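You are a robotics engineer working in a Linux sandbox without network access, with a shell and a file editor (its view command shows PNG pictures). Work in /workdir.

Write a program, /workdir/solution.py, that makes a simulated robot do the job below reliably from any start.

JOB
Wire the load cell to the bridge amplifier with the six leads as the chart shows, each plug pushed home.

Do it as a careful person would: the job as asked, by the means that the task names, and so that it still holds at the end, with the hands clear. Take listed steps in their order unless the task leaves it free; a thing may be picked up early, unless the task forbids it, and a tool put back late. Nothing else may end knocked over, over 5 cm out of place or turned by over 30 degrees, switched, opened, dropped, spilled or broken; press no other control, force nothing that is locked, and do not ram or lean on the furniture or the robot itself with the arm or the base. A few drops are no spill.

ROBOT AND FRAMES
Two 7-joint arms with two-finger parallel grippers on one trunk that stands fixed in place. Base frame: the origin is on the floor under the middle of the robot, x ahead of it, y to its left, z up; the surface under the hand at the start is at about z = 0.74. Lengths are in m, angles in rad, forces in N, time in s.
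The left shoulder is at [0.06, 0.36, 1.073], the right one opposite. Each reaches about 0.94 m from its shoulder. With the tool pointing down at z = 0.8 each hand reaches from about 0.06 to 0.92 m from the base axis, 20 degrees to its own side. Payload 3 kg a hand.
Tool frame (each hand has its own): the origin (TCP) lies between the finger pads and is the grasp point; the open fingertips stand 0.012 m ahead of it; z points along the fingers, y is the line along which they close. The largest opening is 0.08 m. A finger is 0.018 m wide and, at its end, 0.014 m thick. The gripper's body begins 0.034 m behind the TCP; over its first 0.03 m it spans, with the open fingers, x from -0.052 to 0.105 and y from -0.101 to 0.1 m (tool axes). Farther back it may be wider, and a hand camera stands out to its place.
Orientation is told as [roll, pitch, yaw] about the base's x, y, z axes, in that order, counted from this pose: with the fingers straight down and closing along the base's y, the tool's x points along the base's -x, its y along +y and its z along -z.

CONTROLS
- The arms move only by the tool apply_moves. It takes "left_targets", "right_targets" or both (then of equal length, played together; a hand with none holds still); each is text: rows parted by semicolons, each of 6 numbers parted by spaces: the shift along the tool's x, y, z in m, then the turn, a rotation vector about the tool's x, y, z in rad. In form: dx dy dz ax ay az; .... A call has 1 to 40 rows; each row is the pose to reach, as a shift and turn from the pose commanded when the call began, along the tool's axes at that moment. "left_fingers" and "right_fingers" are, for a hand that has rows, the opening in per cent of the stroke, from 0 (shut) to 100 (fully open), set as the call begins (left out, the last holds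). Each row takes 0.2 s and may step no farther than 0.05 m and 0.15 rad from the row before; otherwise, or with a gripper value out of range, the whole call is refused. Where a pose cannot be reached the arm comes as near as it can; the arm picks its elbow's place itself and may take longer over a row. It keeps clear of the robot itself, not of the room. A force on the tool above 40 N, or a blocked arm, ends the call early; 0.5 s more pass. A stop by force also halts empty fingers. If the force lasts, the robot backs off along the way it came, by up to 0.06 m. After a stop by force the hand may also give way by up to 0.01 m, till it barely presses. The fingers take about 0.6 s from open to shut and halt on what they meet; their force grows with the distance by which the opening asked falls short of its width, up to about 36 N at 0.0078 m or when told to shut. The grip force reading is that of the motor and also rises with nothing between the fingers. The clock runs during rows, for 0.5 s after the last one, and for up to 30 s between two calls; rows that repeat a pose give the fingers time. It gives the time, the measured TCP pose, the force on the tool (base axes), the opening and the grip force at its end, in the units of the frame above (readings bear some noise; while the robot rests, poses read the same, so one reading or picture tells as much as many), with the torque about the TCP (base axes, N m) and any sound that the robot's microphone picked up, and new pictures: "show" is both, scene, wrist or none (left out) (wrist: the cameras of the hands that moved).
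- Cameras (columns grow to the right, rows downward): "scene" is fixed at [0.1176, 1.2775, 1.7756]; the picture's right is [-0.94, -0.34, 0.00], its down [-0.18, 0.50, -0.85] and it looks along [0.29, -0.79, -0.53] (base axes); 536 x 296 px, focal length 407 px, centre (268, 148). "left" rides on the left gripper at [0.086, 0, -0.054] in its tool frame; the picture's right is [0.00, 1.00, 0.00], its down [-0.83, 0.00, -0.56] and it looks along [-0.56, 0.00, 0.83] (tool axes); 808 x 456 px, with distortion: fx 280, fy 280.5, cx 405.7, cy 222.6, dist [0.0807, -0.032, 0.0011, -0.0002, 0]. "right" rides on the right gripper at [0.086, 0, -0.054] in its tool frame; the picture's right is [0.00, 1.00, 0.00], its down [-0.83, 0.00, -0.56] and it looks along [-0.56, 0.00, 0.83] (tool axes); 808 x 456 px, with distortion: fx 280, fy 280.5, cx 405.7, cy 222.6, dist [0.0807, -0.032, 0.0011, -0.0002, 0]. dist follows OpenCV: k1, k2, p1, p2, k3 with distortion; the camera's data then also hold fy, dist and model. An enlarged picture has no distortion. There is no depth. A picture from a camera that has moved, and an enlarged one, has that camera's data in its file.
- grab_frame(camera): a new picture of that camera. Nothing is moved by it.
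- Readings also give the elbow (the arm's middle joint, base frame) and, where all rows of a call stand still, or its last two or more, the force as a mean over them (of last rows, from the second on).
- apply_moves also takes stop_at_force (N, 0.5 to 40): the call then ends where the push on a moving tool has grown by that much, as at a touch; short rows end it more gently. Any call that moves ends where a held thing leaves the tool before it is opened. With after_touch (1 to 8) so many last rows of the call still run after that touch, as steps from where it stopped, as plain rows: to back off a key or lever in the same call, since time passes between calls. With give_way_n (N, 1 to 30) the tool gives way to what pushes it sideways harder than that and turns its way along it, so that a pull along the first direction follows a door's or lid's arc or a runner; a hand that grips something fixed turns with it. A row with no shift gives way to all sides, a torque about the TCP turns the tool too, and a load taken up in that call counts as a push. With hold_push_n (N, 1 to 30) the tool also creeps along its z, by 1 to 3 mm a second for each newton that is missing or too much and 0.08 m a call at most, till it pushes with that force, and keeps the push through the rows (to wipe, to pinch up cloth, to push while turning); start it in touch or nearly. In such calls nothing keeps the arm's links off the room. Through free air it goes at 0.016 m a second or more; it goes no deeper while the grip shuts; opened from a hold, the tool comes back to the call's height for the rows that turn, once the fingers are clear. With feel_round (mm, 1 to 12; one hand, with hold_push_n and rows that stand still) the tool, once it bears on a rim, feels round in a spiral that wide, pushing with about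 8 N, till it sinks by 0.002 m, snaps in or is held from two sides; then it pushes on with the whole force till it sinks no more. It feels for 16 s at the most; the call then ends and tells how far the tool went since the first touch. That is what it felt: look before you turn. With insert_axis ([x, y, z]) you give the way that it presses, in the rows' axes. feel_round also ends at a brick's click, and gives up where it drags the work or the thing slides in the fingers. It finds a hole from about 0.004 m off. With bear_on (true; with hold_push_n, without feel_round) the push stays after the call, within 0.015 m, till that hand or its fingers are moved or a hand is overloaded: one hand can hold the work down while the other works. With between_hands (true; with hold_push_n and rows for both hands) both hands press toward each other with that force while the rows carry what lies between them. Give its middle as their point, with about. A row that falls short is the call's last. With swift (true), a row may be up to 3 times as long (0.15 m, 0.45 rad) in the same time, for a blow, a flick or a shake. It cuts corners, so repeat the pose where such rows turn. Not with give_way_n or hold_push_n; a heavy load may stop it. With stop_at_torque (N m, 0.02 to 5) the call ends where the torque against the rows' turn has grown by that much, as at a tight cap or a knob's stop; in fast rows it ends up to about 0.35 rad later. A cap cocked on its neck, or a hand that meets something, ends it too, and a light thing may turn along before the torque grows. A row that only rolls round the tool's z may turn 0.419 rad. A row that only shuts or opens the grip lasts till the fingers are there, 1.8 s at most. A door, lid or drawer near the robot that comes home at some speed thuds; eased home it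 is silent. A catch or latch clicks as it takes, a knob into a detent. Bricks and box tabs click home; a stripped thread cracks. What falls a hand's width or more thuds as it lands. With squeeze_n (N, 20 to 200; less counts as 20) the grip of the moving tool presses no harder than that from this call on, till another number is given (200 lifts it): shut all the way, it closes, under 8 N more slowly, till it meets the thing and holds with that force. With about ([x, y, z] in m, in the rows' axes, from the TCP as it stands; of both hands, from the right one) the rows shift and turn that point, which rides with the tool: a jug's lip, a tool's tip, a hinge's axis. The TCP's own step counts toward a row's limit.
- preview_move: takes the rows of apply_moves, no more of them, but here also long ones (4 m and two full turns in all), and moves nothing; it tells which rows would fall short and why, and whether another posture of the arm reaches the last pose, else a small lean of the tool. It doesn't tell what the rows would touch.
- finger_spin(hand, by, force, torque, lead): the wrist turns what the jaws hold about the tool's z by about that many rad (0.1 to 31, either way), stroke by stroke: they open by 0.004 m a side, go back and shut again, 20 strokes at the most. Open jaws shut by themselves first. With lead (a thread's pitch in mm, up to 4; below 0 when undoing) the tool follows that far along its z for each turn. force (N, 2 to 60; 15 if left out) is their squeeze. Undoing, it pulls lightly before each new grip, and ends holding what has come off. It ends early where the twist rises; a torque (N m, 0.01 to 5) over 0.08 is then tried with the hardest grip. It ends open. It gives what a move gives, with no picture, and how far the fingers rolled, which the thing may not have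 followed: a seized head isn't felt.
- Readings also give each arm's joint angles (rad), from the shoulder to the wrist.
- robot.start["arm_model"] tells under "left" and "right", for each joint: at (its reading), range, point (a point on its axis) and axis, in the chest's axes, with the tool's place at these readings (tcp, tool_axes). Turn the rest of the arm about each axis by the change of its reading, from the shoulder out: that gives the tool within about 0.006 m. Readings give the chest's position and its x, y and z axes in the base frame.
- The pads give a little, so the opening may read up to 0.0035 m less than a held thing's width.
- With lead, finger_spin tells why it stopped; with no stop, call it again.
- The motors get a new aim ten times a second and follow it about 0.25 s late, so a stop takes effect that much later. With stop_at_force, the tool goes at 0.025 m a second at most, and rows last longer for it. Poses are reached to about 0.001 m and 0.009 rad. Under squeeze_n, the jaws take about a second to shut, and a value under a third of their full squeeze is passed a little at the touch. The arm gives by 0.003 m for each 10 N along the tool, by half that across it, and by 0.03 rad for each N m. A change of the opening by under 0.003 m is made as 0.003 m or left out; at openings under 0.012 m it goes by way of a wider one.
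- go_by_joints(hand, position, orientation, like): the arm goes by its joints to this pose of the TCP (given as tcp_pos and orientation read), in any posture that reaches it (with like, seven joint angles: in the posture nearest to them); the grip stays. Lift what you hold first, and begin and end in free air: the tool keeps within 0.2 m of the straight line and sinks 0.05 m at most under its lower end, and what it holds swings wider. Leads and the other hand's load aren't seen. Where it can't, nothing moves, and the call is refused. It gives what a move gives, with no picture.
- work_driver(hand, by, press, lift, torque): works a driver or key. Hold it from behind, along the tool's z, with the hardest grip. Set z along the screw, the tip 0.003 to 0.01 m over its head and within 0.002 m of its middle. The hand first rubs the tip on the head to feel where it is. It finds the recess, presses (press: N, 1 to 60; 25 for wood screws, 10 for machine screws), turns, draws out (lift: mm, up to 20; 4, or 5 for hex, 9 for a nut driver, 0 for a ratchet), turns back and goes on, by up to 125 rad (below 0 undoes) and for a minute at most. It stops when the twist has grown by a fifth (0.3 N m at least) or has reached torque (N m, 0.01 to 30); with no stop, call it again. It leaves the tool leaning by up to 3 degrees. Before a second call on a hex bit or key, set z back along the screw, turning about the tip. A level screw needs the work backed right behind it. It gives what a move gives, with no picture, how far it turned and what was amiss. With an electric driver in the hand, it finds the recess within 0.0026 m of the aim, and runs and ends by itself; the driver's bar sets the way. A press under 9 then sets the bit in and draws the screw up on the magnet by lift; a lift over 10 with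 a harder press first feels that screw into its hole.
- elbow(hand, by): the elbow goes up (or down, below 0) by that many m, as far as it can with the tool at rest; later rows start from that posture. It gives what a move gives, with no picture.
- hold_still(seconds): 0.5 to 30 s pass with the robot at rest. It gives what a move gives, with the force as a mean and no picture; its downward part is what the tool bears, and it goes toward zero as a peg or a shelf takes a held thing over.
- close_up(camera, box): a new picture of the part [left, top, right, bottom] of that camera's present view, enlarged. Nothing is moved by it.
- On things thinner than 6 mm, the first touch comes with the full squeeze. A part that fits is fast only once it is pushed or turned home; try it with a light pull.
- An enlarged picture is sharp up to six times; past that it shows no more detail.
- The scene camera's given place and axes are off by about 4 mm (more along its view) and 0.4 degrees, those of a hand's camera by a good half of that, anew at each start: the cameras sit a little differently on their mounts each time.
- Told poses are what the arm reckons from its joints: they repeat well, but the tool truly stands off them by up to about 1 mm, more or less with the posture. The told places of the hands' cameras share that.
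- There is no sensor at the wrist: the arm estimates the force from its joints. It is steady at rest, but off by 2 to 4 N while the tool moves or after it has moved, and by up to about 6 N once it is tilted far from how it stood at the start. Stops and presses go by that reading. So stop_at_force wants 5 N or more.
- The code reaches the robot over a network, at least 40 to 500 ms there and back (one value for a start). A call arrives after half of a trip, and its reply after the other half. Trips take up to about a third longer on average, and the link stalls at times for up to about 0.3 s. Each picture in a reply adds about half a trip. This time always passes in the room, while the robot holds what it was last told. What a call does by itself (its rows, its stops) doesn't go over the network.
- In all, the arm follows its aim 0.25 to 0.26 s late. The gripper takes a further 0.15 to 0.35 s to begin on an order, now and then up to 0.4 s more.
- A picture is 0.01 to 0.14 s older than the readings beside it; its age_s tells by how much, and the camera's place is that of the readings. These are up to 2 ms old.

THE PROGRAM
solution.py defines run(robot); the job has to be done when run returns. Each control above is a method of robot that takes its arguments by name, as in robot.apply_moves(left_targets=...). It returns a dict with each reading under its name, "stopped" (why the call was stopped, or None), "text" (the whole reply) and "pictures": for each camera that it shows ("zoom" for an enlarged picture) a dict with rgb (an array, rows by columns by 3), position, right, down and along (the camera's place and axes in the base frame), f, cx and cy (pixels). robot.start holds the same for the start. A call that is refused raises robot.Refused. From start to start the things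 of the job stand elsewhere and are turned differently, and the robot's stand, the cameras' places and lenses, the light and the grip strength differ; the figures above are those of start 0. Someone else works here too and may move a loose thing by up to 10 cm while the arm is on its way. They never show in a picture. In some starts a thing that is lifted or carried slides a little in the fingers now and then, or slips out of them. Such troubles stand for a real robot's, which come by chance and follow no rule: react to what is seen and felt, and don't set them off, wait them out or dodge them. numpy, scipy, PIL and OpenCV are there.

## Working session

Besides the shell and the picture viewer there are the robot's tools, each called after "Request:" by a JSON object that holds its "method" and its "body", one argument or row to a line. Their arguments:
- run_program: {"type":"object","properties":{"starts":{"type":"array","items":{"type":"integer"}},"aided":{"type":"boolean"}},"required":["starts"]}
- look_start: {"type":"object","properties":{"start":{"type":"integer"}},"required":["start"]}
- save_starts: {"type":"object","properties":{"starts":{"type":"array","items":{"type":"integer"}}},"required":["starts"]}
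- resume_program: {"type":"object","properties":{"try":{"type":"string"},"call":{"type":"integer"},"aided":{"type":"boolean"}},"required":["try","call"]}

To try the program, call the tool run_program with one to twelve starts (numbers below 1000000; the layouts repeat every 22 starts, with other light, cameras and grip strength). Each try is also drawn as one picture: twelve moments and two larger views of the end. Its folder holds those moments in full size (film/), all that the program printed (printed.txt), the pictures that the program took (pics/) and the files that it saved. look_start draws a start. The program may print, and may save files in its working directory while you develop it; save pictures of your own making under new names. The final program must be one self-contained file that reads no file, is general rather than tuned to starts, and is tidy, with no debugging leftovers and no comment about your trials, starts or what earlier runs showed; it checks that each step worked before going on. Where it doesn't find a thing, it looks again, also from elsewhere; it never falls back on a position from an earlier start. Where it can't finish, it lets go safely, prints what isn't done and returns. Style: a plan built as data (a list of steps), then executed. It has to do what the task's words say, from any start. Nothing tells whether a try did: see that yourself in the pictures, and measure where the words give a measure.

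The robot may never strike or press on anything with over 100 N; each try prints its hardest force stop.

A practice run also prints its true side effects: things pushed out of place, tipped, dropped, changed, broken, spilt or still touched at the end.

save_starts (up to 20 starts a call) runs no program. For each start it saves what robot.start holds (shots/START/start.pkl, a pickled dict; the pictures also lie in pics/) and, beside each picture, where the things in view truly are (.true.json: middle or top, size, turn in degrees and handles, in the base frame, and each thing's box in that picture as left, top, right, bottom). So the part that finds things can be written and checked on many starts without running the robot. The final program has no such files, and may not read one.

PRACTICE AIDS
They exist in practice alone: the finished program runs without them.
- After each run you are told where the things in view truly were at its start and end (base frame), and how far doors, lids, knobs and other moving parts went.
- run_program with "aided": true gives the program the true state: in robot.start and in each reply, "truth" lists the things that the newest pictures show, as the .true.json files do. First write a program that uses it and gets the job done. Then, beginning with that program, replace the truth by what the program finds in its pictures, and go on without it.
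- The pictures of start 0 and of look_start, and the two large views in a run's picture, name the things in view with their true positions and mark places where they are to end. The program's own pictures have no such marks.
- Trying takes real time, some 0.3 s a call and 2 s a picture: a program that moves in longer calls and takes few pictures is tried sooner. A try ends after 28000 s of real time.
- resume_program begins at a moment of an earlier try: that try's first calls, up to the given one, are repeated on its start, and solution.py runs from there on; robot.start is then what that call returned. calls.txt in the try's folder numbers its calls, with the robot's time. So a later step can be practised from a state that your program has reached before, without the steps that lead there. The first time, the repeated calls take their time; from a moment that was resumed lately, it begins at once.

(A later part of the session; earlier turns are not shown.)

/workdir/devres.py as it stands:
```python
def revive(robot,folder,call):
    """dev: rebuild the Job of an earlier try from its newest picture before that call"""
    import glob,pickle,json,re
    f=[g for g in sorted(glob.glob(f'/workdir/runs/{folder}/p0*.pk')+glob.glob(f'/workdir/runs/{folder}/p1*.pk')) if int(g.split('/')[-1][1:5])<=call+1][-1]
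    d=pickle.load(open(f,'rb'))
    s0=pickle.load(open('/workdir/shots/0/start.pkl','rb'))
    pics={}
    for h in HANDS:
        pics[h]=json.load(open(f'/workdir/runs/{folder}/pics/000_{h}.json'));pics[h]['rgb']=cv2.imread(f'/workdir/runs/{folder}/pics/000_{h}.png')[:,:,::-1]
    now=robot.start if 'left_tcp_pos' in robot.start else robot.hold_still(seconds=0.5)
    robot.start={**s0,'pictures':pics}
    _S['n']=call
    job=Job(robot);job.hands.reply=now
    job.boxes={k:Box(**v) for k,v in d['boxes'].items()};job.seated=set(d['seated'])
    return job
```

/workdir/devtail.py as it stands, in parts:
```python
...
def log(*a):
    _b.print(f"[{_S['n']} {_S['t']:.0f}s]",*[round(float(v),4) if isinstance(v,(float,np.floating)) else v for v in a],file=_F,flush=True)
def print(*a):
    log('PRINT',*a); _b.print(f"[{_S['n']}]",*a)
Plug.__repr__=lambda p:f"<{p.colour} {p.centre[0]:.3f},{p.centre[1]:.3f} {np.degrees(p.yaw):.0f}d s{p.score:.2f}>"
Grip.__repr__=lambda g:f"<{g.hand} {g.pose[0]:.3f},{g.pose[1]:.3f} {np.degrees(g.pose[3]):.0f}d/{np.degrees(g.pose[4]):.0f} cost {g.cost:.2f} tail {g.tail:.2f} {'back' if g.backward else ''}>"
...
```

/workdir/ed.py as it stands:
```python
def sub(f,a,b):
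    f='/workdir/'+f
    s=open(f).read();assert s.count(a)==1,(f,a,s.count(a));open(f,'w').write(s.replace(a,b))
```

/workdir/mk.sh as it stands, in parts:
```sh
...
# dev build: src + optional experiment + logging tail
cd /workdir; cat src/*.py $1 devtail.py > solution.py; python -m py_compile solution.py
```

Request:
{"method": "run_program", "body": {
  "starts": [1,2,5,6,9,13,16,20,21,10],
  "aided": true
}}

```text
start 1: the program ran to its end; ended at 1555 s after 1023 calls; force stops 2, the hardest at 47 N; side effects: lc amp tipped; lc amp was pushed out of place; picture: runs/029_start1/film.png
truly, at the start (base frame, m): red lead middle [0.721, 0.253, 0.742]; red plug middle [0.732, 0.382, 0.746], turned 87.0 degrees; red plug middle [0.778, 0.387, 0.746], turned -177.0 degrees; blue lead middle [0.537, -0.347, 0.742]; blue plug middle [0.507, -0.209, 0.746], turned 22.0 degrees; blue plug middle [0.553, -0.206, 0.746], turned 180.0 degrees; green lead middle [0.646, -0.104, 0.742]; green plug middle [0.641, 0.038, 0.746], turned 169.0 degrees; green plug middle [0.687, 0.032, 0.746], turned 167.0 degrees; white lead middle [0.784, -0.471, 0.742]; white plug middle [0.742, -0.336, 0.746], turned -176.0 degrees; white plug middle [0.787, -0.329, 0.746], turned -177.0 degrees; yellow lead middle [0.578, 0.274, 0.742]; yellow plug middle [0.515, 0.401, 0.746], turned -175.0 degrees; yellow plug middle [0.559, 0.415, 0.746], turned 23.0 degrees; black lead middle [0.507, -0.136, 0.742]
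truly, at the end (base frame, m): red lead middle [0.565, 0.039, 0.798]; red plug middle [0.552, 0.202, 0.746], turned -173.0 degrees; red plug middle [0.599, 0.105, 0.756], turned -87.0 degrees; blue lead middle [0.418, 0.018, 0.789]; blue plug middle [0.579, 0.142, 0.746], turned -55.0 degrees; blue plug middle [0.422, -0.052, 0.858], turned 174.0 degrees; green lead middle [0.51, 0.036, 0.815]; green plug middle [0.725, 0.13, 0.78], turned 92.0 degrees; green plug middle [0.384, -0.101, 0.853], turned 135.0 degrees; white lead middle [0.5, 0.018, 0.82]; white plug middle [0.726, 0.093, 0.78], turned -80.0 degrees; white plug middle [0.358, -0.128, 0.853], turned -126.0 degrees; yellow lead middle [0.54, 0.066, 0.775]; yellow plug middle [0.728, 0.056, 0.78], turned 89.0 degrees; yellow plug middle [0.587, 0.128, 0.747], turned 104.0 degrees; black lead middle [0.374, -0.024, 0.742]
[318] the white plug did not go home
[467] a move was stopped: stopped in row 3 (right hand): the force on the tool passed its limit at 40 N (the readings are from after the stop); the commanded pose is now the measured one
[482] the instruments were not found
[493] the instruments were not found
[504] the instruments were not found
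[516] no loose black plug is in sight
[536] the instruments were not found
[556] the instruments were not found
[577] the instruments were not found
[598] the amplifier is not where it was seen
[609] the instruments were not found
[620] the instruments were not found
[631] the instruments were not found
[663] the yellow lead is not where it was seen
[673] the instruments were not found
[684] the instruments were not found
[695] the instruments were not found
[704] the instruments were not found
[715] the instruments were not found
[727] the instruments were not found
[738] the instruments were not found
[753] the fingers did not close on the blue lead alone
[768] the instruments were not found
[779] the instruments were not found
[790] the instruments were not found
[799] no loose black plug is in sight
[819] the instruments were not found
[840] the instruments were not found
[861] the instruments were not found
[878] the amplifier is not where it was seen
[888] the instruments were not found
[899] the instruments were not found
[910] the instruments were not found
[923] the fingers did not close on the yellow lead alone
[943] the instruments were not found
[964] the instruments were not found
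[975] the instruments were not found
[984] the instruments were not found
[999] the instruments were not found
[1010] the instruments were not found
[1021] the instruments were not found
[1023] Not done: red lead to the cell, red lead to the amplifier, blue lead to the cell, blue lead to the amplifier, yellow lead to the amplifier, black lead to the cell, black lead to the amplifier

start 2: the program ran to its end; ended at 2542 s after 1797 calls; force stops 0; side effects: none; picture: runs/029_start2/film.png
truly, at the start (base frame, m): red lead middle [0.674, 0.193, 0.742]; red plug middle [0.64, 0.331, 0.746], turned 26.0 degrees; red plug middle [0.686, 0.335, 0.746], turned -179.0 degrees; blue lead middle [0.546, -0.29, 0.742]; blue plug middle [0.544, -0.149, 0.746], turned 10.0 degrees; blue plug middle [0.589, -0.155, 0.746], turned 168.0 degrees; green lead middle [0.663, -0.084, 0.742]; green plug middle [0.62, 0.051, 0.746], turned -176.0 degrees; green plug middle [0.666, 0.058, 0.746], turned -177.0 degrees; white lead middle [0.651, -0.378, 0.742]; white plug middle [0.619, -0.24, 0.746], turned 180.0 degrees; white plug middle [0.665, -0.237, 0.746], turned 178.0 degrees; yellow lead middle [0.505, 0.222, 0.742]; yellow plug middle [0.437, 0.347, 0.746], turned -173.0 degrees; yellow plug middle [0.481, 0.362, 0.746], turned 25.0 degrees; black lead middle [0.481, -0.077, 0.742]
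truly, at the end (base frame, m): red lead middle [0.498, 0.241, 0.751]; red plug middle [0.431, 0.107, 0.749], turned 46.0 degrees; red plug middle [0.709, 0.242, 0.78], turned 94.0 degrees; blue lead middle [0.608, 0.038, 0.756]; blue plug middle [0.71, 0.205, 0.78], turned -85.0 degrees; blue plug middle [0.723, -0.11, 0.78], turned 99.0 degrees; green lead middle [0.613, 0.001, 0.757]; green plug middle [0.713, 0.168, 0.78], turned 89.0 degrees; green plug middle [0.588, -0.173, 0.746], turned 32.0 degrees; white lead middle [0.631, -0.053, 0.755]; white plug middle [0.714, 0.131, 0.78], turned -83.0 degrees; white plug middle [0.743, -0.22, 0.78], turned 96.0 degrees; yellow lead middle [0.601, -0.037, 0.757]; yellow plug middle [0.716, 0.094, 0.78], turned -85.0 degrees; yellow plug middle [0.73, -0.147, 0.78], turned 99.0 degrees; black lead middle [0.584, -0.019, 0.755]
[107] the green plug lies askew in the fingers
[121] the right arm fell short
[135] the right arm fell short
[149] the right arm fell short
[573] a move was stopped: stopped in row 2 (left hand): the held thing left the tool; the commanded pose is now the measured one
[586] no loose black plug is in sight
[600] no loose black plug is in sight
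[623] no loose black plug is in sight
[738] the red plug did not go home
[872] the red plug did not go home
[933] the red plug did not go home
[993] the red plug did not go home
[1215] the green plug did not go home
[1307] the green plug did not go home
[1394] the green plug did not go home
[1482] the green plug did not go home
[1491] no loose black plug is in sight
[1505] no loose black plug is in sight
[1526] no loose black plug is in sight
[1540] no loose black plug is in sight
[1595] the red plug did not go home
[1684] the red plug did not go home
[1763] the red plug did not go home
[1792] the red plug lies askew in the fingers
[1797] Not done: red lead to the amplifier, green lead to the amplifier, black lead to the amplifier

start 5: the program ran to its end; ended at 1958 s after 1127 calls; force stops 5, the hardest at 56 N; side effects: none; picture: runs/029_start5/film.png
truly, at the start (base frame, m): red lead middle [0.825, 0.226, 0.775]; red plug middle [0.797, 0.349, 0.746], turned 7.0 degrees; red plug middle [0.844, 0.355, 0.746], turned -175.0 degrees; blue lead middle [0.697, -0.447, 0.744]; blue plug middle [0.601, -0.34, 0.746], turned 15.0 degrees; blue plug middle [0.64, -0.318, 0.746], turned 22.0 degrees; green lead middle [0.773, -0.098, 0.742]; green plug middle [0.696, 0.021, 0.746], turned -159.0 degrees; green plug middle [0.738, 0.039, 0.746], turned -161.0 degrees; white lead middle [0.67, -0.39, 0.743]; white plug middle [0.675, -0.245, 0.746], turned 161.0 degrees; white plug middle [0.721, -0.262, 0.746], turned 7.0 degrees; yellow lead middle [0.647, 0.161, 0.742]; yellow plug middle [0.578, 0.285, 0.746], turned -172.0 degrees; yellow plug middle [0.621, 0.3, 0.746], turned 26.0 degrees; black lead middle [0.623, -0.139,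 0.742]
truly, at the end (base frame, m): red lead middle [0.662, 0.011, 0.779]; red plug middle [0.79, -0.115, 0.78], turned -96.0 degrees; red plug middle [0.726, 0.155, 0.78], turned 66.0 degrees; blue lead middle [0.29, -0.082, 0.737]; blue plug middle [0.428, -0.099, 0.747], turned 43.0 degrees; blue plug middle [0.424, -0.079, 0.746], turned 101.0 degrees; green lead middle [0.668, -0.081, 0.756]; green plug middle [0.696, 0.087, 0.78], turned -110.0 degrees; green plug middle [0.775, -0.262, 0.78], turned 73.0 degrees; white lead middle [0.639, -0.118, 0.755]; white plug middle [0.681, 0.054, 0.78], turned 63.0 degrees; white plug middle [0.771, -0.298, 0.78], turned -88.0 degrees; yellow lead middle [0.637, -0.122, 0.763]; yellow plug middle [0.778, -0.225, 0.78], turned -97.0 degrees; yellow plug middle [0.666, 0.02, 0.78], turned 67.0 degrees; black lead middle [0.545, -0.075, 0.755]
[259] the fingers did not close on the blue lead alone
[313] the blue lead is not where it was seen
[328] the blue lead is not where it was seen
[394] the blue lead is not where it was seen
[454] a move was stopped: stopped in row 2 (right hand): the held thing left the tool; the commanded pose is now the measured one
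[514] the black plug lies askew in the fingers
[539] the fingers did not close on the black lead alone
[580] a move was stopped: stopped in row 6 (right hand): the held thing left the tool; the commanded pose is now the measured one
[697] the red plug did not go home
[821] the cell is not where it was seen
[957] the blue lead is not where it was seen
[999] the blue lead is not where it was seen
[1008] the blue lead is not where it was seen
[1040] the blue lead is not where it was seen
[1070] the black lead is not where it was seen
[1085] the black lead is not where it was seen
[1101] the black lead is not where it was seen
[1119] the black lead is not where it was seen
[1127] Not done: blue lead to the cell, blue lead to the amplifier, black lead to the cell, black lead to the amplifier

start 6: the program ran to its end; ended at 1134 s after 874 calls; force stops 0; side effects: none; picture: runs/029_start6/film.png
truly, at the start (base frame, m): red lead middle [0.71, 0.203, 0.742]; red plug middle [0.701, 0.315, 0.746], turned 145.0 degrees; red plug middle [0.742, 0.338, 0.746], turned -153.0 degrees; blue lead middle [0.689, -0.255, 0.742]; blue plug middle [0.651, -0.118, 0.746], turned 25.0 degrees; blue plug middle [0.697, -0.114, 0.746], turned -177.0 degrees; green lead middle [0.736, -0.047, 0.742]; green plug middle [0.667, 0.077, 0.746], turned -164.0 degrees; green plug middle [0.71, 0.093, 0.746], turned 169.0 degrees; white lead middle [0.754, -0.485, 0.742]; white plug middle [0.737, -0.344, 0.746], turned 174.0 degrees; white plug middle [0.783, -0.346, 0.746], turned 172.0 degrees; yellow lead middle [0.555, 0.28, 0.742]; yellow plug middle [0.593, 0.417, 0.746], turned 143.0 degrees; yellow plug middle [0.635, 0.397, 0.746], turned -19.0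 degrees; black lead middle [0.54, -0.056, 0.742]
truly, at the end (base frame, m): red lead middle [0.672, 0.101, 0.76]; red plug middle [0.782, 0.207, 0.78], turned -86.0 degrees; red plug middle [0.785, -0.047, 0.78], turned 81.0 degrees; blue lead middle [0.674, 0.022, 0.76]; blue plug middle [0.777, -0.121, 0.78], turned -94.0 degrees; blue plug middle [0.784, 0.17, 0.78], turned -82.0 degrees; green lead middle [0.692, -0.027, 0.761]; green plug middle [0.768, -0.194, 0.78], turned 81.0 degrees; green plug middle [0.785, 0.133, 0.78], turned -79.0 degrees; white lead middle [0.594, -0.178, 0.757]; white plug middle [0.759, -0.231, 0.779], turned -79.0 degrees; white plug middle [0.605, -0.22, 0.746], turned 115.0 degrees; yellow lead middle [0.673, -0.025, 0.775]; yellow plug middle [0.788, 0.059, 0.78], turned -83.0 degrees; yellow plug middle [0.773, -0.157, 0.78], turned 84.0 degrees; black lead middle [0.65, -0.025, 0.756]
[218] the white plug did not go home
[281] a move was stopped: stopped in row 2 (right hand): the held thing left the tool; the commanded pose is now the measured one
[362] the white plug did not go home
[393] the white plug lies askew in the fingers
[830] the white lead is not where it was seen
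[839] the white lead is not where it was seen
[854] the white lead is not where it was seen
[869] the white lead is not where it was seen
[874] Not done: white lead to the cell, white lead to the amplifier

start 9: the program ran to its end; ended at 1607 s after 1090 calls; force stops 5, the hardest at 58 N; side effects: lc amp was pushed out of place; picture: runs/029_start9/film.png
truly, at the start (base frame, m): red lead middle [0.685, 0.271, 0.742]; red plug middle [0.725, 0.408, 0.746], turned -5.0 degrees; red plug middle [0.766, 0.387, 0.746], turned 151.0 degrees; blue lead middle [0.449, -0.44, 0.742]; blue plug middle [0.511, -0.312, 0.746], turned -16.0 degrees; blue plug middle [0.549, -0.338, 0.746], turned 142.0 degrees; green lead middle [0.699, -0.146, 0.742]; green plug middle [0.639, -0.018, 0.746], turned -167.0 degrees; green plug middle [0.683, -0.005, 0.746], turned -167.0 degrees; white lead middle [0.643, -0.403, 0.742]; white plug middle [0.622, -0.263, 0.746], turned 175.0 degrees; white plug middle [0.668, -0.263, 0.746], turned 174.0 degrees; yellow lead middle [0.554, 0.25, 0.742]; yellow plug middle [0.585, 0.389, 0.746], turned 146.0 degrees; yellow plug middle [0.628, 0.372, 0.746], turned -16.0 degrees; black lead middle [0.536, -0.205, 0.742]
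truly, at the end (base frame, m): red lead middle [0.586, 0.165, 0.748]; red plug middle [0.74, 0.157, 0.78], turned -83.0 degrees; red plug middle [0.615, 0.119, 0.747], turned 171.0 degrees; blue lead middle [0.532, -0.251, 0.745]; blue plug middle [0.602, -0.134, 0.746], turned -54.0 degrees; blue plug middle [0.583, -0.127, 0.747], turned -54.0 degrees; green lead middle [0.554, 0.035, 0.756]; green plug middle [0.741, 0.083, 0.78], turned 88.0 degrees; white lead middle [0.543, 0.022, 0.756]; white plug middle [0.742, 0.046, 0.78], turned -89.0 degrees; yellow lead middle [0.427, 0.029, 0.76]; yellow plug middle [0.427, 0.205, 0.748], turned -45.0 degrees; yellow plug middle [0.596, 0.008, 0.757], turned 171.0 degrees; black lead middle [0.535, -0.212, 0.742]; black plug middle [0.452, -0.088, 0.746], turned -165.0 degrees; black plug middle [0.472, -0.104, 0.746], turned -148.0 degrees
ight hand): the held thing left the tool; the commanded pose is now the measured one
[443] the instruments were not found
[460] a move was stopped: stopped in row 4 (right hand): the force on the tool passed its limit at 56 N (the readings are from after the stop); the commanded pose is now the measured one
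[480] the instruments were not found
[491] the instruments were not found
[502] the instruments were not found
[514] the fingers did not close on the black lead alone
[524] the instruments were not found
[535] the instruments were not found
[549] the instruments were not found
[603] the amplifier is not where it was seen
[614] the instruments were not found
[625] the instruments were not found
[636] the instruments were not found
[654] a move was stopped: stopped in row 3 (left hand): the force on the tool passed its limit at 40 N (the readings are from after the stop); the commanded pose is now the measured one
[675] the instruments were not found
[686] the instruments were not found
[697] the instruments were not found
[706] the instruments were not found
[717] the instruments were not found
[728] the instruments were not found
[739] the instruments were not found
[754] the white lead is not where it was seen
[765] the instruments were not found
[776] the instruments were not found
[787] the instruments were not found
[796] no loose blue plug is in sight
[816] the instruments were not found
[836] the instruments were not found
[850] the instruments were not found
[862] the fingers did not close on the black lead alone
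[882] the instruments were not found
[896] the instruments were not found
[910] the instruments were not found
[925] the amplifier is not where it was seen
[945] the instruments were not found
[966] the instruments were not found
[977] the instruments were not found
[1001] a move was stopped: stopped in row 3 (left hand): the force on the tool passed its limit at 57 N (the readings are from after the stop); the commanded pose is now the measured one
[1012] the instruments were not found
[1023] the instruments were not found
[1034] the instruments were not found
[1043] the instruments were not found
[1057] the instruments were not found
[1068] the instruments were not found
[1088] the instruments were not found
[1090] Not done: red lead to the amplifier, blue lead to the cell, blue lead to the amplifier, white lead to the amplifier, yellow lead to the cell, yellow lead to the amplifier, black lead to the cell, black lead to the amplifier

start 13: the program ran to its end; ended at 2853 s after 1651 calls; force stops 9, the hardest at 88 N; side effects: none; picture: runs/029_start13/film.png
truly, at the start (base frame, m): red lead middle [0.804, 0.208, 0.742]; red plug middle [0.716, 0.32, 0.746], turned 38.0 degrees; red plug middle [0.757, 0.342, 0.746], turned 31.0 degrees; blue lead middle [0.693, -0.47, 0.742]; blue plug middle [0.611, -0.355, 0.746], turned 43.0 degrees; blue plug middle [0.652, -0.335, 0.746], turned -158.0 degrees; green lead middle [0.657, -0.124, 0.742]; green plug middle [0.683, 0.016, 0.746], turned 156.0 degrees; green plug middle [0.726, 0.0, 0.746], turned 154.0 degrees; white lead middle [0.663, -0.392, 0.745]; white plug middle [0.658, -0.253, 0.746], turned 127.0 degrees; white plug middle [0.704, -0.258, 0.746], turned 171.0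 degrees; yellow lead middle [0.674, 0.174, 0.742]; yellow plug middle [0.612, 0.302, 0.746], turned -176.0 degrees; yellow plug middle [0.656, 0.315, 0.746], turned 22.0 degrees; black lead middle [0.41, -0.163, 0.742]
truly, at the end (base frame, m): red lead middle [0.567, 0.213, 0.75]; red plug middle [0.494, 0.148, 0.746], turned -36.0 degrees; red plug middle [0.541, 0.115, 0.746], turned -157.0 degrees; blue lead middle [0.439, 0.01, 0.749]; blue plug middle [0.448, -0.101, 0.747], turned 90.0 degrees; blue plug middle [0.575, 0.061, 0.78], turned -47.0 degrees; green lead middle [0.505, -0.06, 0.747]; green plug middle [0.63, 0.011, 0.779], turned -15.0 degrees; green plug middle [0.479, 0.031, 0.746], turned -83.0 degrees; white lead middle [0.527, -0.124, 0.784]; white plug middle [0.656, -0.014, 0.779], turned 104.0 degrees; white plug middle [0.421, -0.201, 0.746], turned 178.0 degrees; yellow lead middle [0.578, -0.265, 0.764]; yellow plug middle [0.508, -0.261, 0.751], turned 158.0 degrees; yellow plug middle [0.76, -0.246, 0.78], turned 95.0 degrees; black lead middle [0.609, -0.152, 0.754]
 in row 2 (right hand): the held thing left the tool; the commanded pose is now the measured one
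[550] the blue plug did not go home
[594] a move was stopped: stopped in row 7 (left hand): the held thing left the tool; the commanded pose is now the measured one
[659] a move was stopped: stopped in row 25 (right hand): the held thing left the tool; the commanded pose is now the measured one
[794] a move was stopped: stopped in row 11 (left hand): the held thing left the tool; the commanded pose is now the measured one
[814] the instruments were not found
[834] the instruments were not found
[854] the instruments were not found
[875] the cell is not where it was seen
[969] the cell is not where it was seen
[983] the fingers did not close on the yellow lead alone
[1003] the fingers did not close on the yellow lead alone
[1021] the fingers did not close on the green lead alone
[1041] the fingers did not close on the green lead alone
[1060] the fingers did not close on the green lead alone
[1079] the green lead is not where it was seen
[1129] the white plug did not go home
[1225] the white plug did not go home
[1235] the white lead is not where it was seen
[1244] the white lead is not where it was seen
[1355] the blue plug did not go home
[1423] a move was stopped: stopped in row 3 (left hand): the held thing left the tool; the commanded pose is now the measured one
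[1433] the instruments were not found
[1444] the instruments were not found
[1449] the black lead is not where it was seen
[1469] the instruments were not found
[1480] the instruments were not found
[1491] the instruments were not found
[1505] a move was stopped: stopped in row 7 (left hand): the force on the tool passed its limit at 88 N (the readings are from after the stop); the commanded pose is now the measured one
[1524] the instruments were not found
[1535] the instruments were not found
[1546] the instruments were not found
[1561] the cell is not where it was seen
[1572] the instruments were not found
[1583] the instruments were not found
[1594] the instruments were not found
[1603] the instruments were not found
[1614] the instruments were not found
[1634] the instruments were not found
[1649] the instruments were not found
[1651] Not done: red lead to the cell, red lead to the amplifier, blue lead to the cell, blue lead to the amplifier, green lead to the cell, green lead to the amplifier, white lead to the cell, white lead to the amplifier, yellow lead to the cell, black lead to the cell

start 16: the program ran to its end; ended at 2543 s after 1441 calls; force stops 1, the hardest at 40 N; side effects: none; picture: runs/029_start16/film.png
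truly, at the start (base frame, m): red lead middle [0.757, 0.282, 0.742]; red plug middle [0.76, 0.424, 0.746], turned 168.0 degrees; red plug middle [0.805, 0.416, 0.746], turned 166.0 degrees; blue lead middle [0.637, -0.458, 0.743]; blue plug middle [0.614, -0.319, 0.746], turned 179.0 degrees; blue plug middle [0.66, -0.318, 0.746], turned 179.0 degrees; green lead middle [0.609, -0.052, 0.742]; green plug middle [0.619, 0.09, 0.746], turned 163.0 degrees; green plug middle [0.664, 0.079, 0.746], turned 161.0 degrees; white lead middle [0.624, -0.369, 0.742]; white plug middle [0.604, -0.229, 0.746], turned 174.0 degrees; white plug middle [0.65, -0.23, 0.746], turned 170.0 degrees; yellow lead middle [0.63, 0.277, 0.742]; yellow plug middle [0.537, 0.384, 0.746], turned -161.0 degrees; yellow plug middle [0.576, 0.408, 0.746], turned 38.0 degrees; black lead middle [0.526, -0.148, 0.742]
truly, at the end (base frame, m): red lead middle [0.447, 0.249, 0.747]; red plug middle [0.517, 0.193, 0.746], turned 120.0 degrees; red plug middle [0.47, 0.122, 0.747], turned -10.0 degrees; blue lead middle [0.605, -0.024, 0.758]; blue plug middle [0.683, 0.127, 0.78], turned 105.0 degrees; blue plug middle [0.766, -0.121, 0.78], turned -62.0 degrees; green lead middle [0.612, -0.069, 0.753]; green plug middle [0.694, 0.092, 0.78], turned -70.0 degrees; green plug middle [0.759, -0.195, 0.78], turned 76.0 degrees; white lead middle [0.589, -0.121, 0.765]; white plug middle [0.551, -0.224, 0.746], turned 34.0 degrees; white plug middle [0.703, 0.056, 0.78], turned 109.0 degrees; yellow lead middle [0.608, -0.089, 0.759]; yellow plug middle [0.714, 0.021, 0.78], turned 105.0 degrees; yellow plug middle [0.762, -0.158, 0.78], turned 77.0 degrees; black lead middle [0.522, 0.022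, 0.757]
[179] the white plug did not go home
[327] the white plug did not go home
[382] the white plug did not go home
[396] the right arm fell short
[475] the right arm fell short
[500] the right arm fell short
[675] the black plug did not go home
[777] the black plug did not go home
[878] the black plug did not go home
[980] the black plug did not go home
[1000] the red lead is not where it was seen
[1028] the red lead is not where it was seen
[1055] the red lead is not where it was seen
[1082] the red lead is not where it was seen
[1136] the right arm fell short
[1188] the white lead is not where it was seen
[1227] the white plug lies askew in the fingers
[1238] the instruments were not found
[1249] the instruments were not found
[1299] the black plug did not go home
[1310] the instruments were not found
[1321] the instruments were not found
[1333] the instruments were not found
[1350] the cell is not where it was seen
[1361] the instruments were not found
[1372] the instruments were not found
[1383] the instruments were not found
[1392] the instruments were not found
[1407] the instruments were not found
[1418] the instruments were not found
[1439] the instruments were not found
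[1441] Not done: red lead to the cell, red lead to the amplifier, white lead to the amplifier, black lead to the amplifier

start 20: the program ran to its end; ended at 2761 s after 1527 calls; force stops 3, the hardest at 67 N; side effects: lc amp tipped; lc cell was pushed out of place; lc amp was pushed out of place; picture: runs/029_start20/film.png
truly, at the start (base frame, m): red lead middle [0.767, 0.081, 0.742]; red plug middle [0.669, 0.184, 0.746], turned -152.0 degrees; red plug middle [0.707, 0.21, 0.746], turned -149.0 degrees; blue lead middle [0.602, -0.387, 0.742]; blue plug middle [0.546, -0.257, 0.746], turned 33.0 degrees; blue plug middle [0.591, -0.245, 0.746], turned -169.0 degrees; green lead middle [0.732, -0.122, 0.742]; green plug middle [0.696, 0.015, 0.746], turned -179.0 degrees; green plug middle [0.742, 0.019, 0.746], turned 179.0 degrees; white lead middle [0.698, -0.42, 0.742]; white plug middle [0.663, -0.282, 0.746], turned -179.0 degrees; white plug middle [0.709, -0.278, 0.746], turned 180.0 degrees; yellow lead middle [0.599, 0.161, 0.742]; yellow plug middle [0.503, 0.265, 0.746], turned -159.0 degrees; yellow plug middle [0.541, 0.29, 0.746], turned 39.0 degrees; black lead middle [0.597, -0.113, 0.742]
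truly, at the end (base frame, m): red lead middle [0.563, -0.076, 0.759]; red plug middle [0.65, -0.142, 0.78], turned 0.0 degrees; red plug middle [0.562, -0.021, 0.746], turned 156.0 degrees; blue lead middle [0.493, -0.287, 0.826]; blue plug middle [0.519, -0.127, 0.746], turned -44.0 degrees; blue plug middle [0.597, -0.269, 0.858], turned -83.0 degrees; green lead middle [0.542, -0.249, 0.803]; green plug middle [0.671, -0.26, 0.852], turned -1.0 degrees; green plug middle [0.577, -0.087, 0.746], turned 119.0 degrees; white lead middle [0.597, -0.163, 0.766]; white plug middle [0.761, -0.142, 0.78], turned 177.0 degrees; white plug middle [0.477, -0.107, 0.748], turned 109.0 degrees; yellow lead middle [0.488, 0.081, 0.744]; yellow plug middle [0.627, 0.04, 0.746], turned -112.0 degrees; yellow plug middle [0.54, 0.201, 0.747], turned -157.0 degrees; black lead middle [0.663, -0.214, 0.82]
[117] the green plug did not go home
[414] the white plug did not go home
[491] the white plug did not go home
[597] the white plug did not go home
[691] the white plug did not go home
[741] a move was stopped: stopped in row 2 (right hand): the held thing left the tool; the commanded pose is now the measured one
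[796] the blue plug lies askew in the fingers
[821] a move was stopped: stopped in row 7 (left hand): the held thing left the tool; the commanded pose is now the measured one
[844] no loose blue plug is in sight
[1042] a move was stopped: stopped in row 6 (right hand): the force on the tool passed its limit at 64 N (the readings are from after the stop); the commanded pose is now the measured one
[1056] the instruments were not found
[1067] the instruments were not found
[1078] the instruments were not found
[1095] the amplifier is not where it was seen
[1105] the instruments were not found
[1116] the instruments were not found
[1127] the instruments were not found
[1136] the instruments were not found
[1147] the instruments were not found
[1161] the instruments were not found
[1172] the instruments were not found
[1177] the white lead is not where it was seen
[1197] the instruments were not found
[1217] the instruments were not found
[1238] the instruments were not found
[1249] the blue lead is not where it was seen
[1260] the instruments were not found
[1271] the instruments were not found
[1282] the instruments were not found
[1310] a move was stopped: stopped in row 4 (right hand): the force on the tool passed its limit at 67 N (the readings are from after the stop); the commanded pose is now the measured one
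[1333] the instruments were not found
[1354] the instruments were not found
[1374] the instruments were not found
[1387] the fingers did not close on the yellow lead alone
[1406] the instruments were not found
[1426] the instruments were not found
[1446] the instruments were not found
[1465] the instruments were not found
[1485] the instruments were not found
[1505] the instruments were not found
[1525] the instruments were not found
[1527] Not done: red lead to the amplifier, blue lead to the cell, blue lead to the amplifier, white lead to the amplifier, yellow lead to the cell, yellow lead to the amplifier

start 21: the program ran to its end; ended at 2480 s after 1272 calls; force stops 3, the hardest at 68 N; side effects: lc cell tipped; lc cell was pushed out of place; picture: runs/029_start21/film.png
truly, at the start (base frame, m): red lead middle [0.79, 0.085, 0.742]; red plug middle [0.742, 0.218, 0.746], turned 16.0 degrees; red plug middle [0.788, 0.226, 0.746], turned -176.0 degrees; blue lead middle [0.552, -0.339, 0.742]; blue plug middle [0.505, -0.206, 0.746], turned 29.0 degrees; blue plug middle [0.551, -0.197, 0.746], turned -173.0 degrees; green lead middle [0.657, -0.162, 0.742]; green plug middle [0.626, -0.023, 0.746], turned 177.0 degrees; green plug middle [0.672, -0.02, 0.746], turned 174.0 degrees; white lead middle [0.645, -0.443, 0.743]; white plug middle [0.626, -0.303, 0.746], turned -172.0 degrees; white plug middle [0.672, -0.304, 0.746], turned 167.0 degrees; yellow lead middle [0.468, 0.131, 0.742]; yellow plug middle [0.506, 0.268, 0.746], turned 143.0 degrees; yellow plug middle [0.548, 0.248, 0.746], turned -19.0 degrees; black lead middle [0.63, -0.283, 0.743]
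truly, at the end (base frame, m): red lead middle [0.542, -0.031, 0.744]; red plug middle [0.563, 0.083, 0.746], turned -32.0 degrees; red plug middle [0.57, 0.119, 0.748], turned -126.0 degrees; blue lead middle [0.439, -0.007, 0.747]; blue plug middle [0.519, -0.174, 0.748], turned -143.0 degrees; blue plug middle [0.429, 0.168, 0.746], turned -73.0 degrees; green lead middle [0.481, 0.06, 0.749]; green plug middle [0.487, -0.171, 0.746], turned 176.0 degrees; green plug middle [0.406, 0.099, 0.746], turned -25.0 degrees; white lead middle [0.525, -0.274, 0.742]; white plug middle [0.604, -0.105, 0.746], turned 148.0 degrees; white plug middle [0.624, -0.282, 0.746], turned 173.0 degrees; yellow lead middle [0.479, -0.054, 0.749]; yellow plug middle [0.439, 0.06, 0.746], turned 27.0 degrees; yellow plug middle [0.531, 0.088, 0.746], turned -22.0 degrees; black lead middle [0.49, 0.007, 0.752]
found
[257] the instruments were not found
[274] no loose white plug is in sight
[295] the amplifier is not where it was seen
[314] the instruments were not found
[335] the instruments were not found
[355] the instruments were not found
[368] a move was stopped: stopped in row 4 (left hand): the force on the tool passed its limit at 68 N (the readings are from after the stop); the commanded pose is now the measured one
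[392] the instruments were not found
[412] the instruments were not found
[433] the instruments were not found
[493] a move was stopped: stopped in row 6 (left hand): the force on the tool passed its limit at 67 N (the readings are from after the stop); the commanded pose is now the measured one
[516] the instruments were not found
[536] the instruments were not found
[556] the instruments were not found
[576] the amplifier is not where it was seen
[595] the instruments were not found
[616] the instruments were not found
[636] the instruments were not found
[654] the instruments were not found
[674] the instruments were not found
[694] the instruments were not found
[715] the instruments were not found
[722] the left arm fell short
[741] the instruments were not found
[761] the instruments were not found
[782] the instruments were not found
[801] the left arm fell short
[820] the instruments were not found
[837] it found no way there; nothing moved
[856] the instruments were not found
[882] the cell is not where it was seen
[901] the instruments were not found
[921] the instruments were not found
[942] the instruments were not found
[994] the cell is not where it was seen
[1013] the instruments were not found
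[1033] the instruments were not found
[1053] the instruments were not found
[1065] the fingers did not close on the red lead alone
[1084] the instruments were not found
[1104] the instruments were not found
[1124] the instruments were not found
[1131] the left arm fell short
[1150] the instruments were not found
[1171] the instruments were not found
[1191] the instruments were not found
[1209] the instruments were not found
[1229] the instruments were not found
[1249] the instruments were not found
[1269] the instruments were not found
[1271] Not done: red lead to the cell, red lead to the amplifier, blue lead to the cell, blue lead to the amplifier, green lead to the amplifier, white lead to the cell, white lead to the amplifier, yellow lead to the cell, yellow lead to the amplifier, black lead to the cell, black lead to the amplifier

start 10: the program ran to its end; ended at 1141 s after 776 calls; force stops 1, the hardest at 52 N; side effects: lc amp tipped; lc amp was pushed out of place; picture: runs/029_start10/film.png
truly, at the start (base frame, m): red lead middle [0.576, 0.152, 0.743]; red plug middle [0.564, 0.293, 0.746], turned -3.0 degrees; red plug middle [0.611, 0.289, 0.746], turned 0.0 degrees; blue lead middle [0.634, -0.349, 0.742]; blue plug middle [0.54, -0.244, 0.746], turned 35.0 degrees; blue plug middle [0.579, -0.219, 0.746], turned -151.0 degrees; green lead middle [0.682, -0.053, 0.742]; green plug middle [0.631, 0.079, 0.746], turned -174.0 degrees; green plug middle [0.676, 0.088, 0.746], turned -176.0 degrees; white lead middle [0.72, -0.366, 0.742]; white plug middle [0.644, -0.246, 0.746], turned -162.0 degrees; white plug middle [0.687, -0.228, 0.746], turned -163.0 degrees; yellow lead middle [0.545, 0.168, 0.744]; yellow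 plug middle [0.452, 0.278, 0.746], turned -149.0 degrees; yellow plug middle [0.493, 0.298, 0.746], turned -151.0 degrees; black lead middle [0.545, -0.139, 0.742]
truly, at the end (base frame, m): red lead middle [0.585, 0.052, 0.801]; red plug middle [0.695, 0.203, 0.78], turned -80.0 degrees; red plug middle [0.591, -0.091, 0.852], turned 46.0 degrees; blue lead middle [0.54, 0.052, 0.799]; blue plug middle [0.7, 0.166, 0.78], turned 93.0 degrees; blue plug middle [0.518, -0.08, 0.852], turned 83.0 degrees; green lead middle [0.521, 0.042, 0.801]; green plug middle [0.706, 0.13, 0.78], turned -81.0 degrees; green plug middle [0.444, -0.07, 0.852], turned 95.0 degrees; white lead middle [0.523, 0.002, 0.81]; white plug middle [0.408, -0.064, 0.852], turned -2.0 degrees; white plug middle [0.713, 0.093, 0.78], turned 99.0 degrees; yellow lead middle [0.534, 0.022, 0.813]; yellow plug middle [0.48, -0.073, 0.861], turned 133.0 degrees; yellow plug middle [0.717, 0.056, 0.78], turned -81.0 degrees; black lead middle [0.584, 0.009, 0.804]
[291] the fingers did not close on the black lead alone
[570] a move was stopped: stopped in row 3 (right hand): the force on the tool passed its limit at 52 N (the readings are from after the stop); the commanded pose is now the measured one
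[585] the instruments were not found
[596] the instruments were not found
[607] the instruments were not found
[616] the instruments were not found
[627] the instruments were not found
[638] the instruments were not found
[649] the instruments were not found
[663] the yellow lead is not where it was seen
[682] the instruments were not found
[702] the instruments were not found
[722] the instruments were not found
[741] the instruments were not found
[752] the instruments were not found
[763] the instruments were not found
[774] the instruments were not found
[776] Not done: yellow lead to the amplifier
```

```bash
cd /workdir
python - <<'E'
from ed import sub
sub('devtail.py','''log('PRINT',*a); _b.print(f"[{_S['n']}]",*a)''','''log('PRINT',*a)
    if _S.get('loud') or str(a[0]).startswith(('Not done','All ')): _b.print(f"[{_S['n']}]",*[str(v).replace(' lead to the ','>') for v in a])''')
sub('devres.py',"    _S['n']=call\n","    _S['n']=call;_S['loud']=1\n")
E
grep -h "real" runs/029*/log.txt; cat > /tmp/p.py <<'E'
import re,glob,sys
for f in sorted(glob.glob(f'/workdir/runs/{sys.argv[1]}*/log.txt')):
    out=[]
    for l in open(f):
        m=re.match(r'\[(\d+) \d+s\] (.*)',l)
        if not m: continue
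        n,t=m.groups()
        if re.match(r'(red|blue|green|white|yellow|black) \[',t): col=t.split()[0]
        if t.startswith('direct'): out.append(f" | {n} {col[:3]}>{t.split()[1][0]}/{t.split()[2][1]}:")
        if t.strip().startswith('push'):
            tr=re.findall(r'(-?[\d.]+):(-?\d+)',t)
            out.append((f"S{max(int(b) for a,b in tr)}" if 'SNAP' in t else f"x{tr[-1][0]}")+' ')
    print(f.split('/')[-2],''.join(out)[:int(sys.argv[2]) if len(sys.argv)>2 else 999])
E
cp /tmp/p.py pushes.py; python pushes.py 029 520
```

```text
[1023 1555s] real 2035.1169 cpu 55.5665
[776 1140s] real 1598.1041 cpu 41.6984
[1651 2853s] real 3786.9833 cpu 95.3863
[1441 2543s] real 3607.1132 cpu 71.0599
[1797 2542s] real 4610.6485 cpu 75.7184
[1527 2760s] real 3736.0498 cpu 84.5008
[1271 2480s] real 2374.1111 cpu 76.9431
[1127 1958s] real 2738.6625 cpu 81.6648
[874 1134s] real 1918.2076 cpu 43.9979
[1090 1607s] real 1881.6974 cpu 63.0891
029_start1  | 66 gre>c/r:x4.0 x2.7 x3.2 S22  | 149 gre>a/r:S10  | 175 whi>c/r:x1.8 S14  | 223 whi>a/r:x-4.4 x-6.3 x-7.4 x-6.9  | 332 whi>a/r:x-1.1 x-5.1 x-7.6 S18  | 424 blu>a/r:x2.8 x3.3  | 584 red>a/l: | 634 yel>c/l:S8  | 661 yel>a/r: | 747 blu>c/l: | 864 red>a/r:
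029_start10  | 28 gre>c/r:S13  | 60 gre>a/r:S11  | 113 whi>a/r:S13  | 149 whi>c/r:S13  | 179 blu>a/r:S10  | 211 blu>c/r:x1.2 x3.1 x3.3 S18  | 285 bla>c/l: | 318 bla>a/r:S13  | 347 bla>c/r:x2.5 x2.8 x1.3 S19  | 424 red>c/l:S8  | 456 red>a/l:S14  | 497 yel>c/r:S11  | 526 yel>a/r:x2.6 x-1.9 
029_start13  | 78 gre>c/l:x2.4 x10.8 x14.9 x12.9  | 156 gre>c/l: | 233 whi>c/r:x2.9  | 288 whi>a/r:x-6.7 x-7.9 x-7.6 x-6.9  | 399 whi>c/l: | 425 whi>c/l: | 432 blu>c/r:x-0.8 x-0.3  | 505 blu>c/l:x19.7 x16.9 x19.9 x15.7  | 575 blu>c/l: | 648 blu>a/r: | 665 bla>c/r:x3.6 x4.5 x14.0 S20  | 737 bla>a/r:S13  | 783 red>c/l: | 861 yel>c/l: | 883 yel>a/r:x3.8 x3.4 x1.9 S19  | 957 yel>c/r: | 1015 gre>c/l: | 1035 gre>c/l: | 1054 gre>c/l: | 1077 gre>c/r: | 1082 whi>c/l:x15.3 x14.9 x18.1 x16.2  | 1136 whi>a/r:x-4.8 x-6.2 x-5.8 x-7.7  | 123
029_start16  | 51 gre>c/r:S12  | 92 gre>a/r:S9  | 117 whi>c/r:x4.6 x3.0 x10.9 x11.0  | 200 whi>c/r:x1.8 S16  | 248 whi>a/r:x3.0 x11.2 x-7.1 x-6.5  | 335 whi>a/r:x11.8 x10.6 x11.4 x11.6  | 395 whi>a/r: | 402 blu>a/r:x3.4 x2.9 S19  | 464 blu>c/r: | 489 blu>c/r: | 513 blu>c/l:S13  | 560 bla>c/r:S12  | 591 bla>a/l:x1.3 x10.2 x-7.1 x-8.1  | 688 bla>a/l:x4.0 x-0.9 x-6.9 x-8.0  | 791 bla>a/l:x3.8 x0.2 x-6.0 x-7.3  | 892 bla>a/l:x2.3 x1.5 x-2.3 x-6.0  | 998 red>c/l: | 1026 red>c/l: | 1053 red>c/l: | 1080 red>c/l: | 1088 yel>c/l:S9  | 
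029_start2  | 15 gre>c/r:x10.7 x18.1 x2.8 S21  | 78 gre>a/r:x3.4  | 120 gre>a/r: | 134 gre>a/r: | 148 gre>a/r: | 155 whi>a/r:x2.0 x-2.0 x-5.2 S17  | 246 whi>c/l:S6  | 272 blu>a/r:x3.1 x-0.2 x-5.9 S17  | 376 blu>c/l:x4.4 x4.4 x11.3 S16  | 444 bla>c/r:x2.0 x1.5 x1.6 S20  | 524 bla>a/l:x1.1 x-4.0  | 643 red>a/r:x-0.3 x-7.6 x-6.5 x-7.2  | 745 red>c/l:S11  | 777 red>a/l:x0.6 x-7.9 x-6.4 x-6.5  | 885 red>a/l:x11.4 x11.4 x11.5 x11.4  | 944 red>a/l:x9.0 x12.2 x12.5 x12.2  | 996 yel>c/r:S11  | 1042 yel>a/r:x1.7 x-0.0 x13.8 S16  | 1127
029_start20  | 57 gre>c/r:x15.0 x8.2 x3.9 x10.8  | 124 gre>c/l:S10  | 164 gre>a/r:x3.5 x4.8 x-0.2 S20  | 241 whi>c/r:x4.2 x3.0 x2.9 S18  | 319 whi>a/r:x-6.7 x-6.7 x-6.1 x-7.1  | 422 whi>a/r:x-2.3 x-6.8 x11.9 x11.1  | 506 whi>a/r:x-3.7 x-0.1 x-6.1 x-6.1  | 605 whi>a/r:x-7.4 x13.6 x-6.4 x-6.5  | 694 blu>a/r:x1.2 x-0.1  | 755 blu>a/r:x17.3 x15.2 x13.3  | 809 blu>c/l: | 847 bla>c/r:x3.2 x2.4 x1.3 S17  | 925 bla>a/r:S10  | 949 red>c/l:S9  | 993 red>a/r:x-1.6 x-6.4  | 1081 yel>a/r: | 1247 blu>a/r: | 1301 red>a/r: | 1380 yel>a/r:
029_start21  | 51 gre>c/r:S10  | 79 gre>a/r:x3.6 x3.1  | 210 gre>a/r: | 277 blu>a/r: | 436 red>a/l:x1.4 x0.1 x6.6  | 562 yel>a/r: | 868 blu>c/r: | 980 bla>c/r: | 1059 red>a/r:
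029_start5  | 90 gre>c/r:x0.6 x1.1 x2.7 S17  | 172 gre>a/r:S15  | 198 whi>c/r:S9  | 228 whi>a/r:S11  | 311 blu>c/l: | 326 blu>c/l: | 392 blu>c/l: | 410 bla>c/r:x2.5 x2.1  | 479 bla>c/l:x16.7 x13.6  | 533 bla>a/r: | 562 bla>c/r: | 589 red>c/l:S13  | 617 red>a/r:x4.7 x-0.1 x2.5 x-2.1  | 717 red>a/r:x2.3 x-2.5 x-1.3 S16  | 807 yel>c/r: | 834 yel>c/l:S10  | 861 yel>a/r:x2.1 x2.0 S18  | 955 blu>c/l: | 997 blu>a/r: | 1006 blu>a/r: | 1038 blu>a/r:
029_start6  | 15 gre>a/r:x2.4 x16.4 x1.3 S18  | 82 gre>c/l:x2.1 S18  | 125 whi>a/r:x1.5 x-6.6 x-6.4 x-6.9  | 226 whi>a/r:x-3.2 x-6.9  | 295 whi>c/r:x3.0 x15.5 x13.1 x16.2  | 376 whi>c/r: | 411 blu>a/r:x3.3 x2.3 S17  | 478 blu>c/l:S13  | 506 bla>a/r:S12  | 535 bla>c/r:x2.4 x1.8 x3.3 S18  | 608 red>c/l:x1.5 x11.8 x3.6 S21  | 678 red>a/l:S13  | 705 yel>c/l:x1.6 S14  | 749 yel>a/r:x3.4 x5.1 x10.2 S20  | 837 whi>c/l: | 867 whi>c/l:
029_start9  | 55 gre>a/r:S11  | 83 gre>c/r:x1.8 x0.7 x1.4 S19  | 183 whi>c/l:S8  | 212 whi>a/r:x0.6 x-6.4 x-6.7 x-6.6  | 312 whi>a/r: | 334 whi>a/r:x0.2 x-6.1 x-6.0 x-7.0  | 449 blu>a/r: | 508 bla>c/r: | 561 red>c/l:S13  | 591 red>a/l: | 639 yel>c/l: | 913 red>a/l: | 986 yel>c/l:
```

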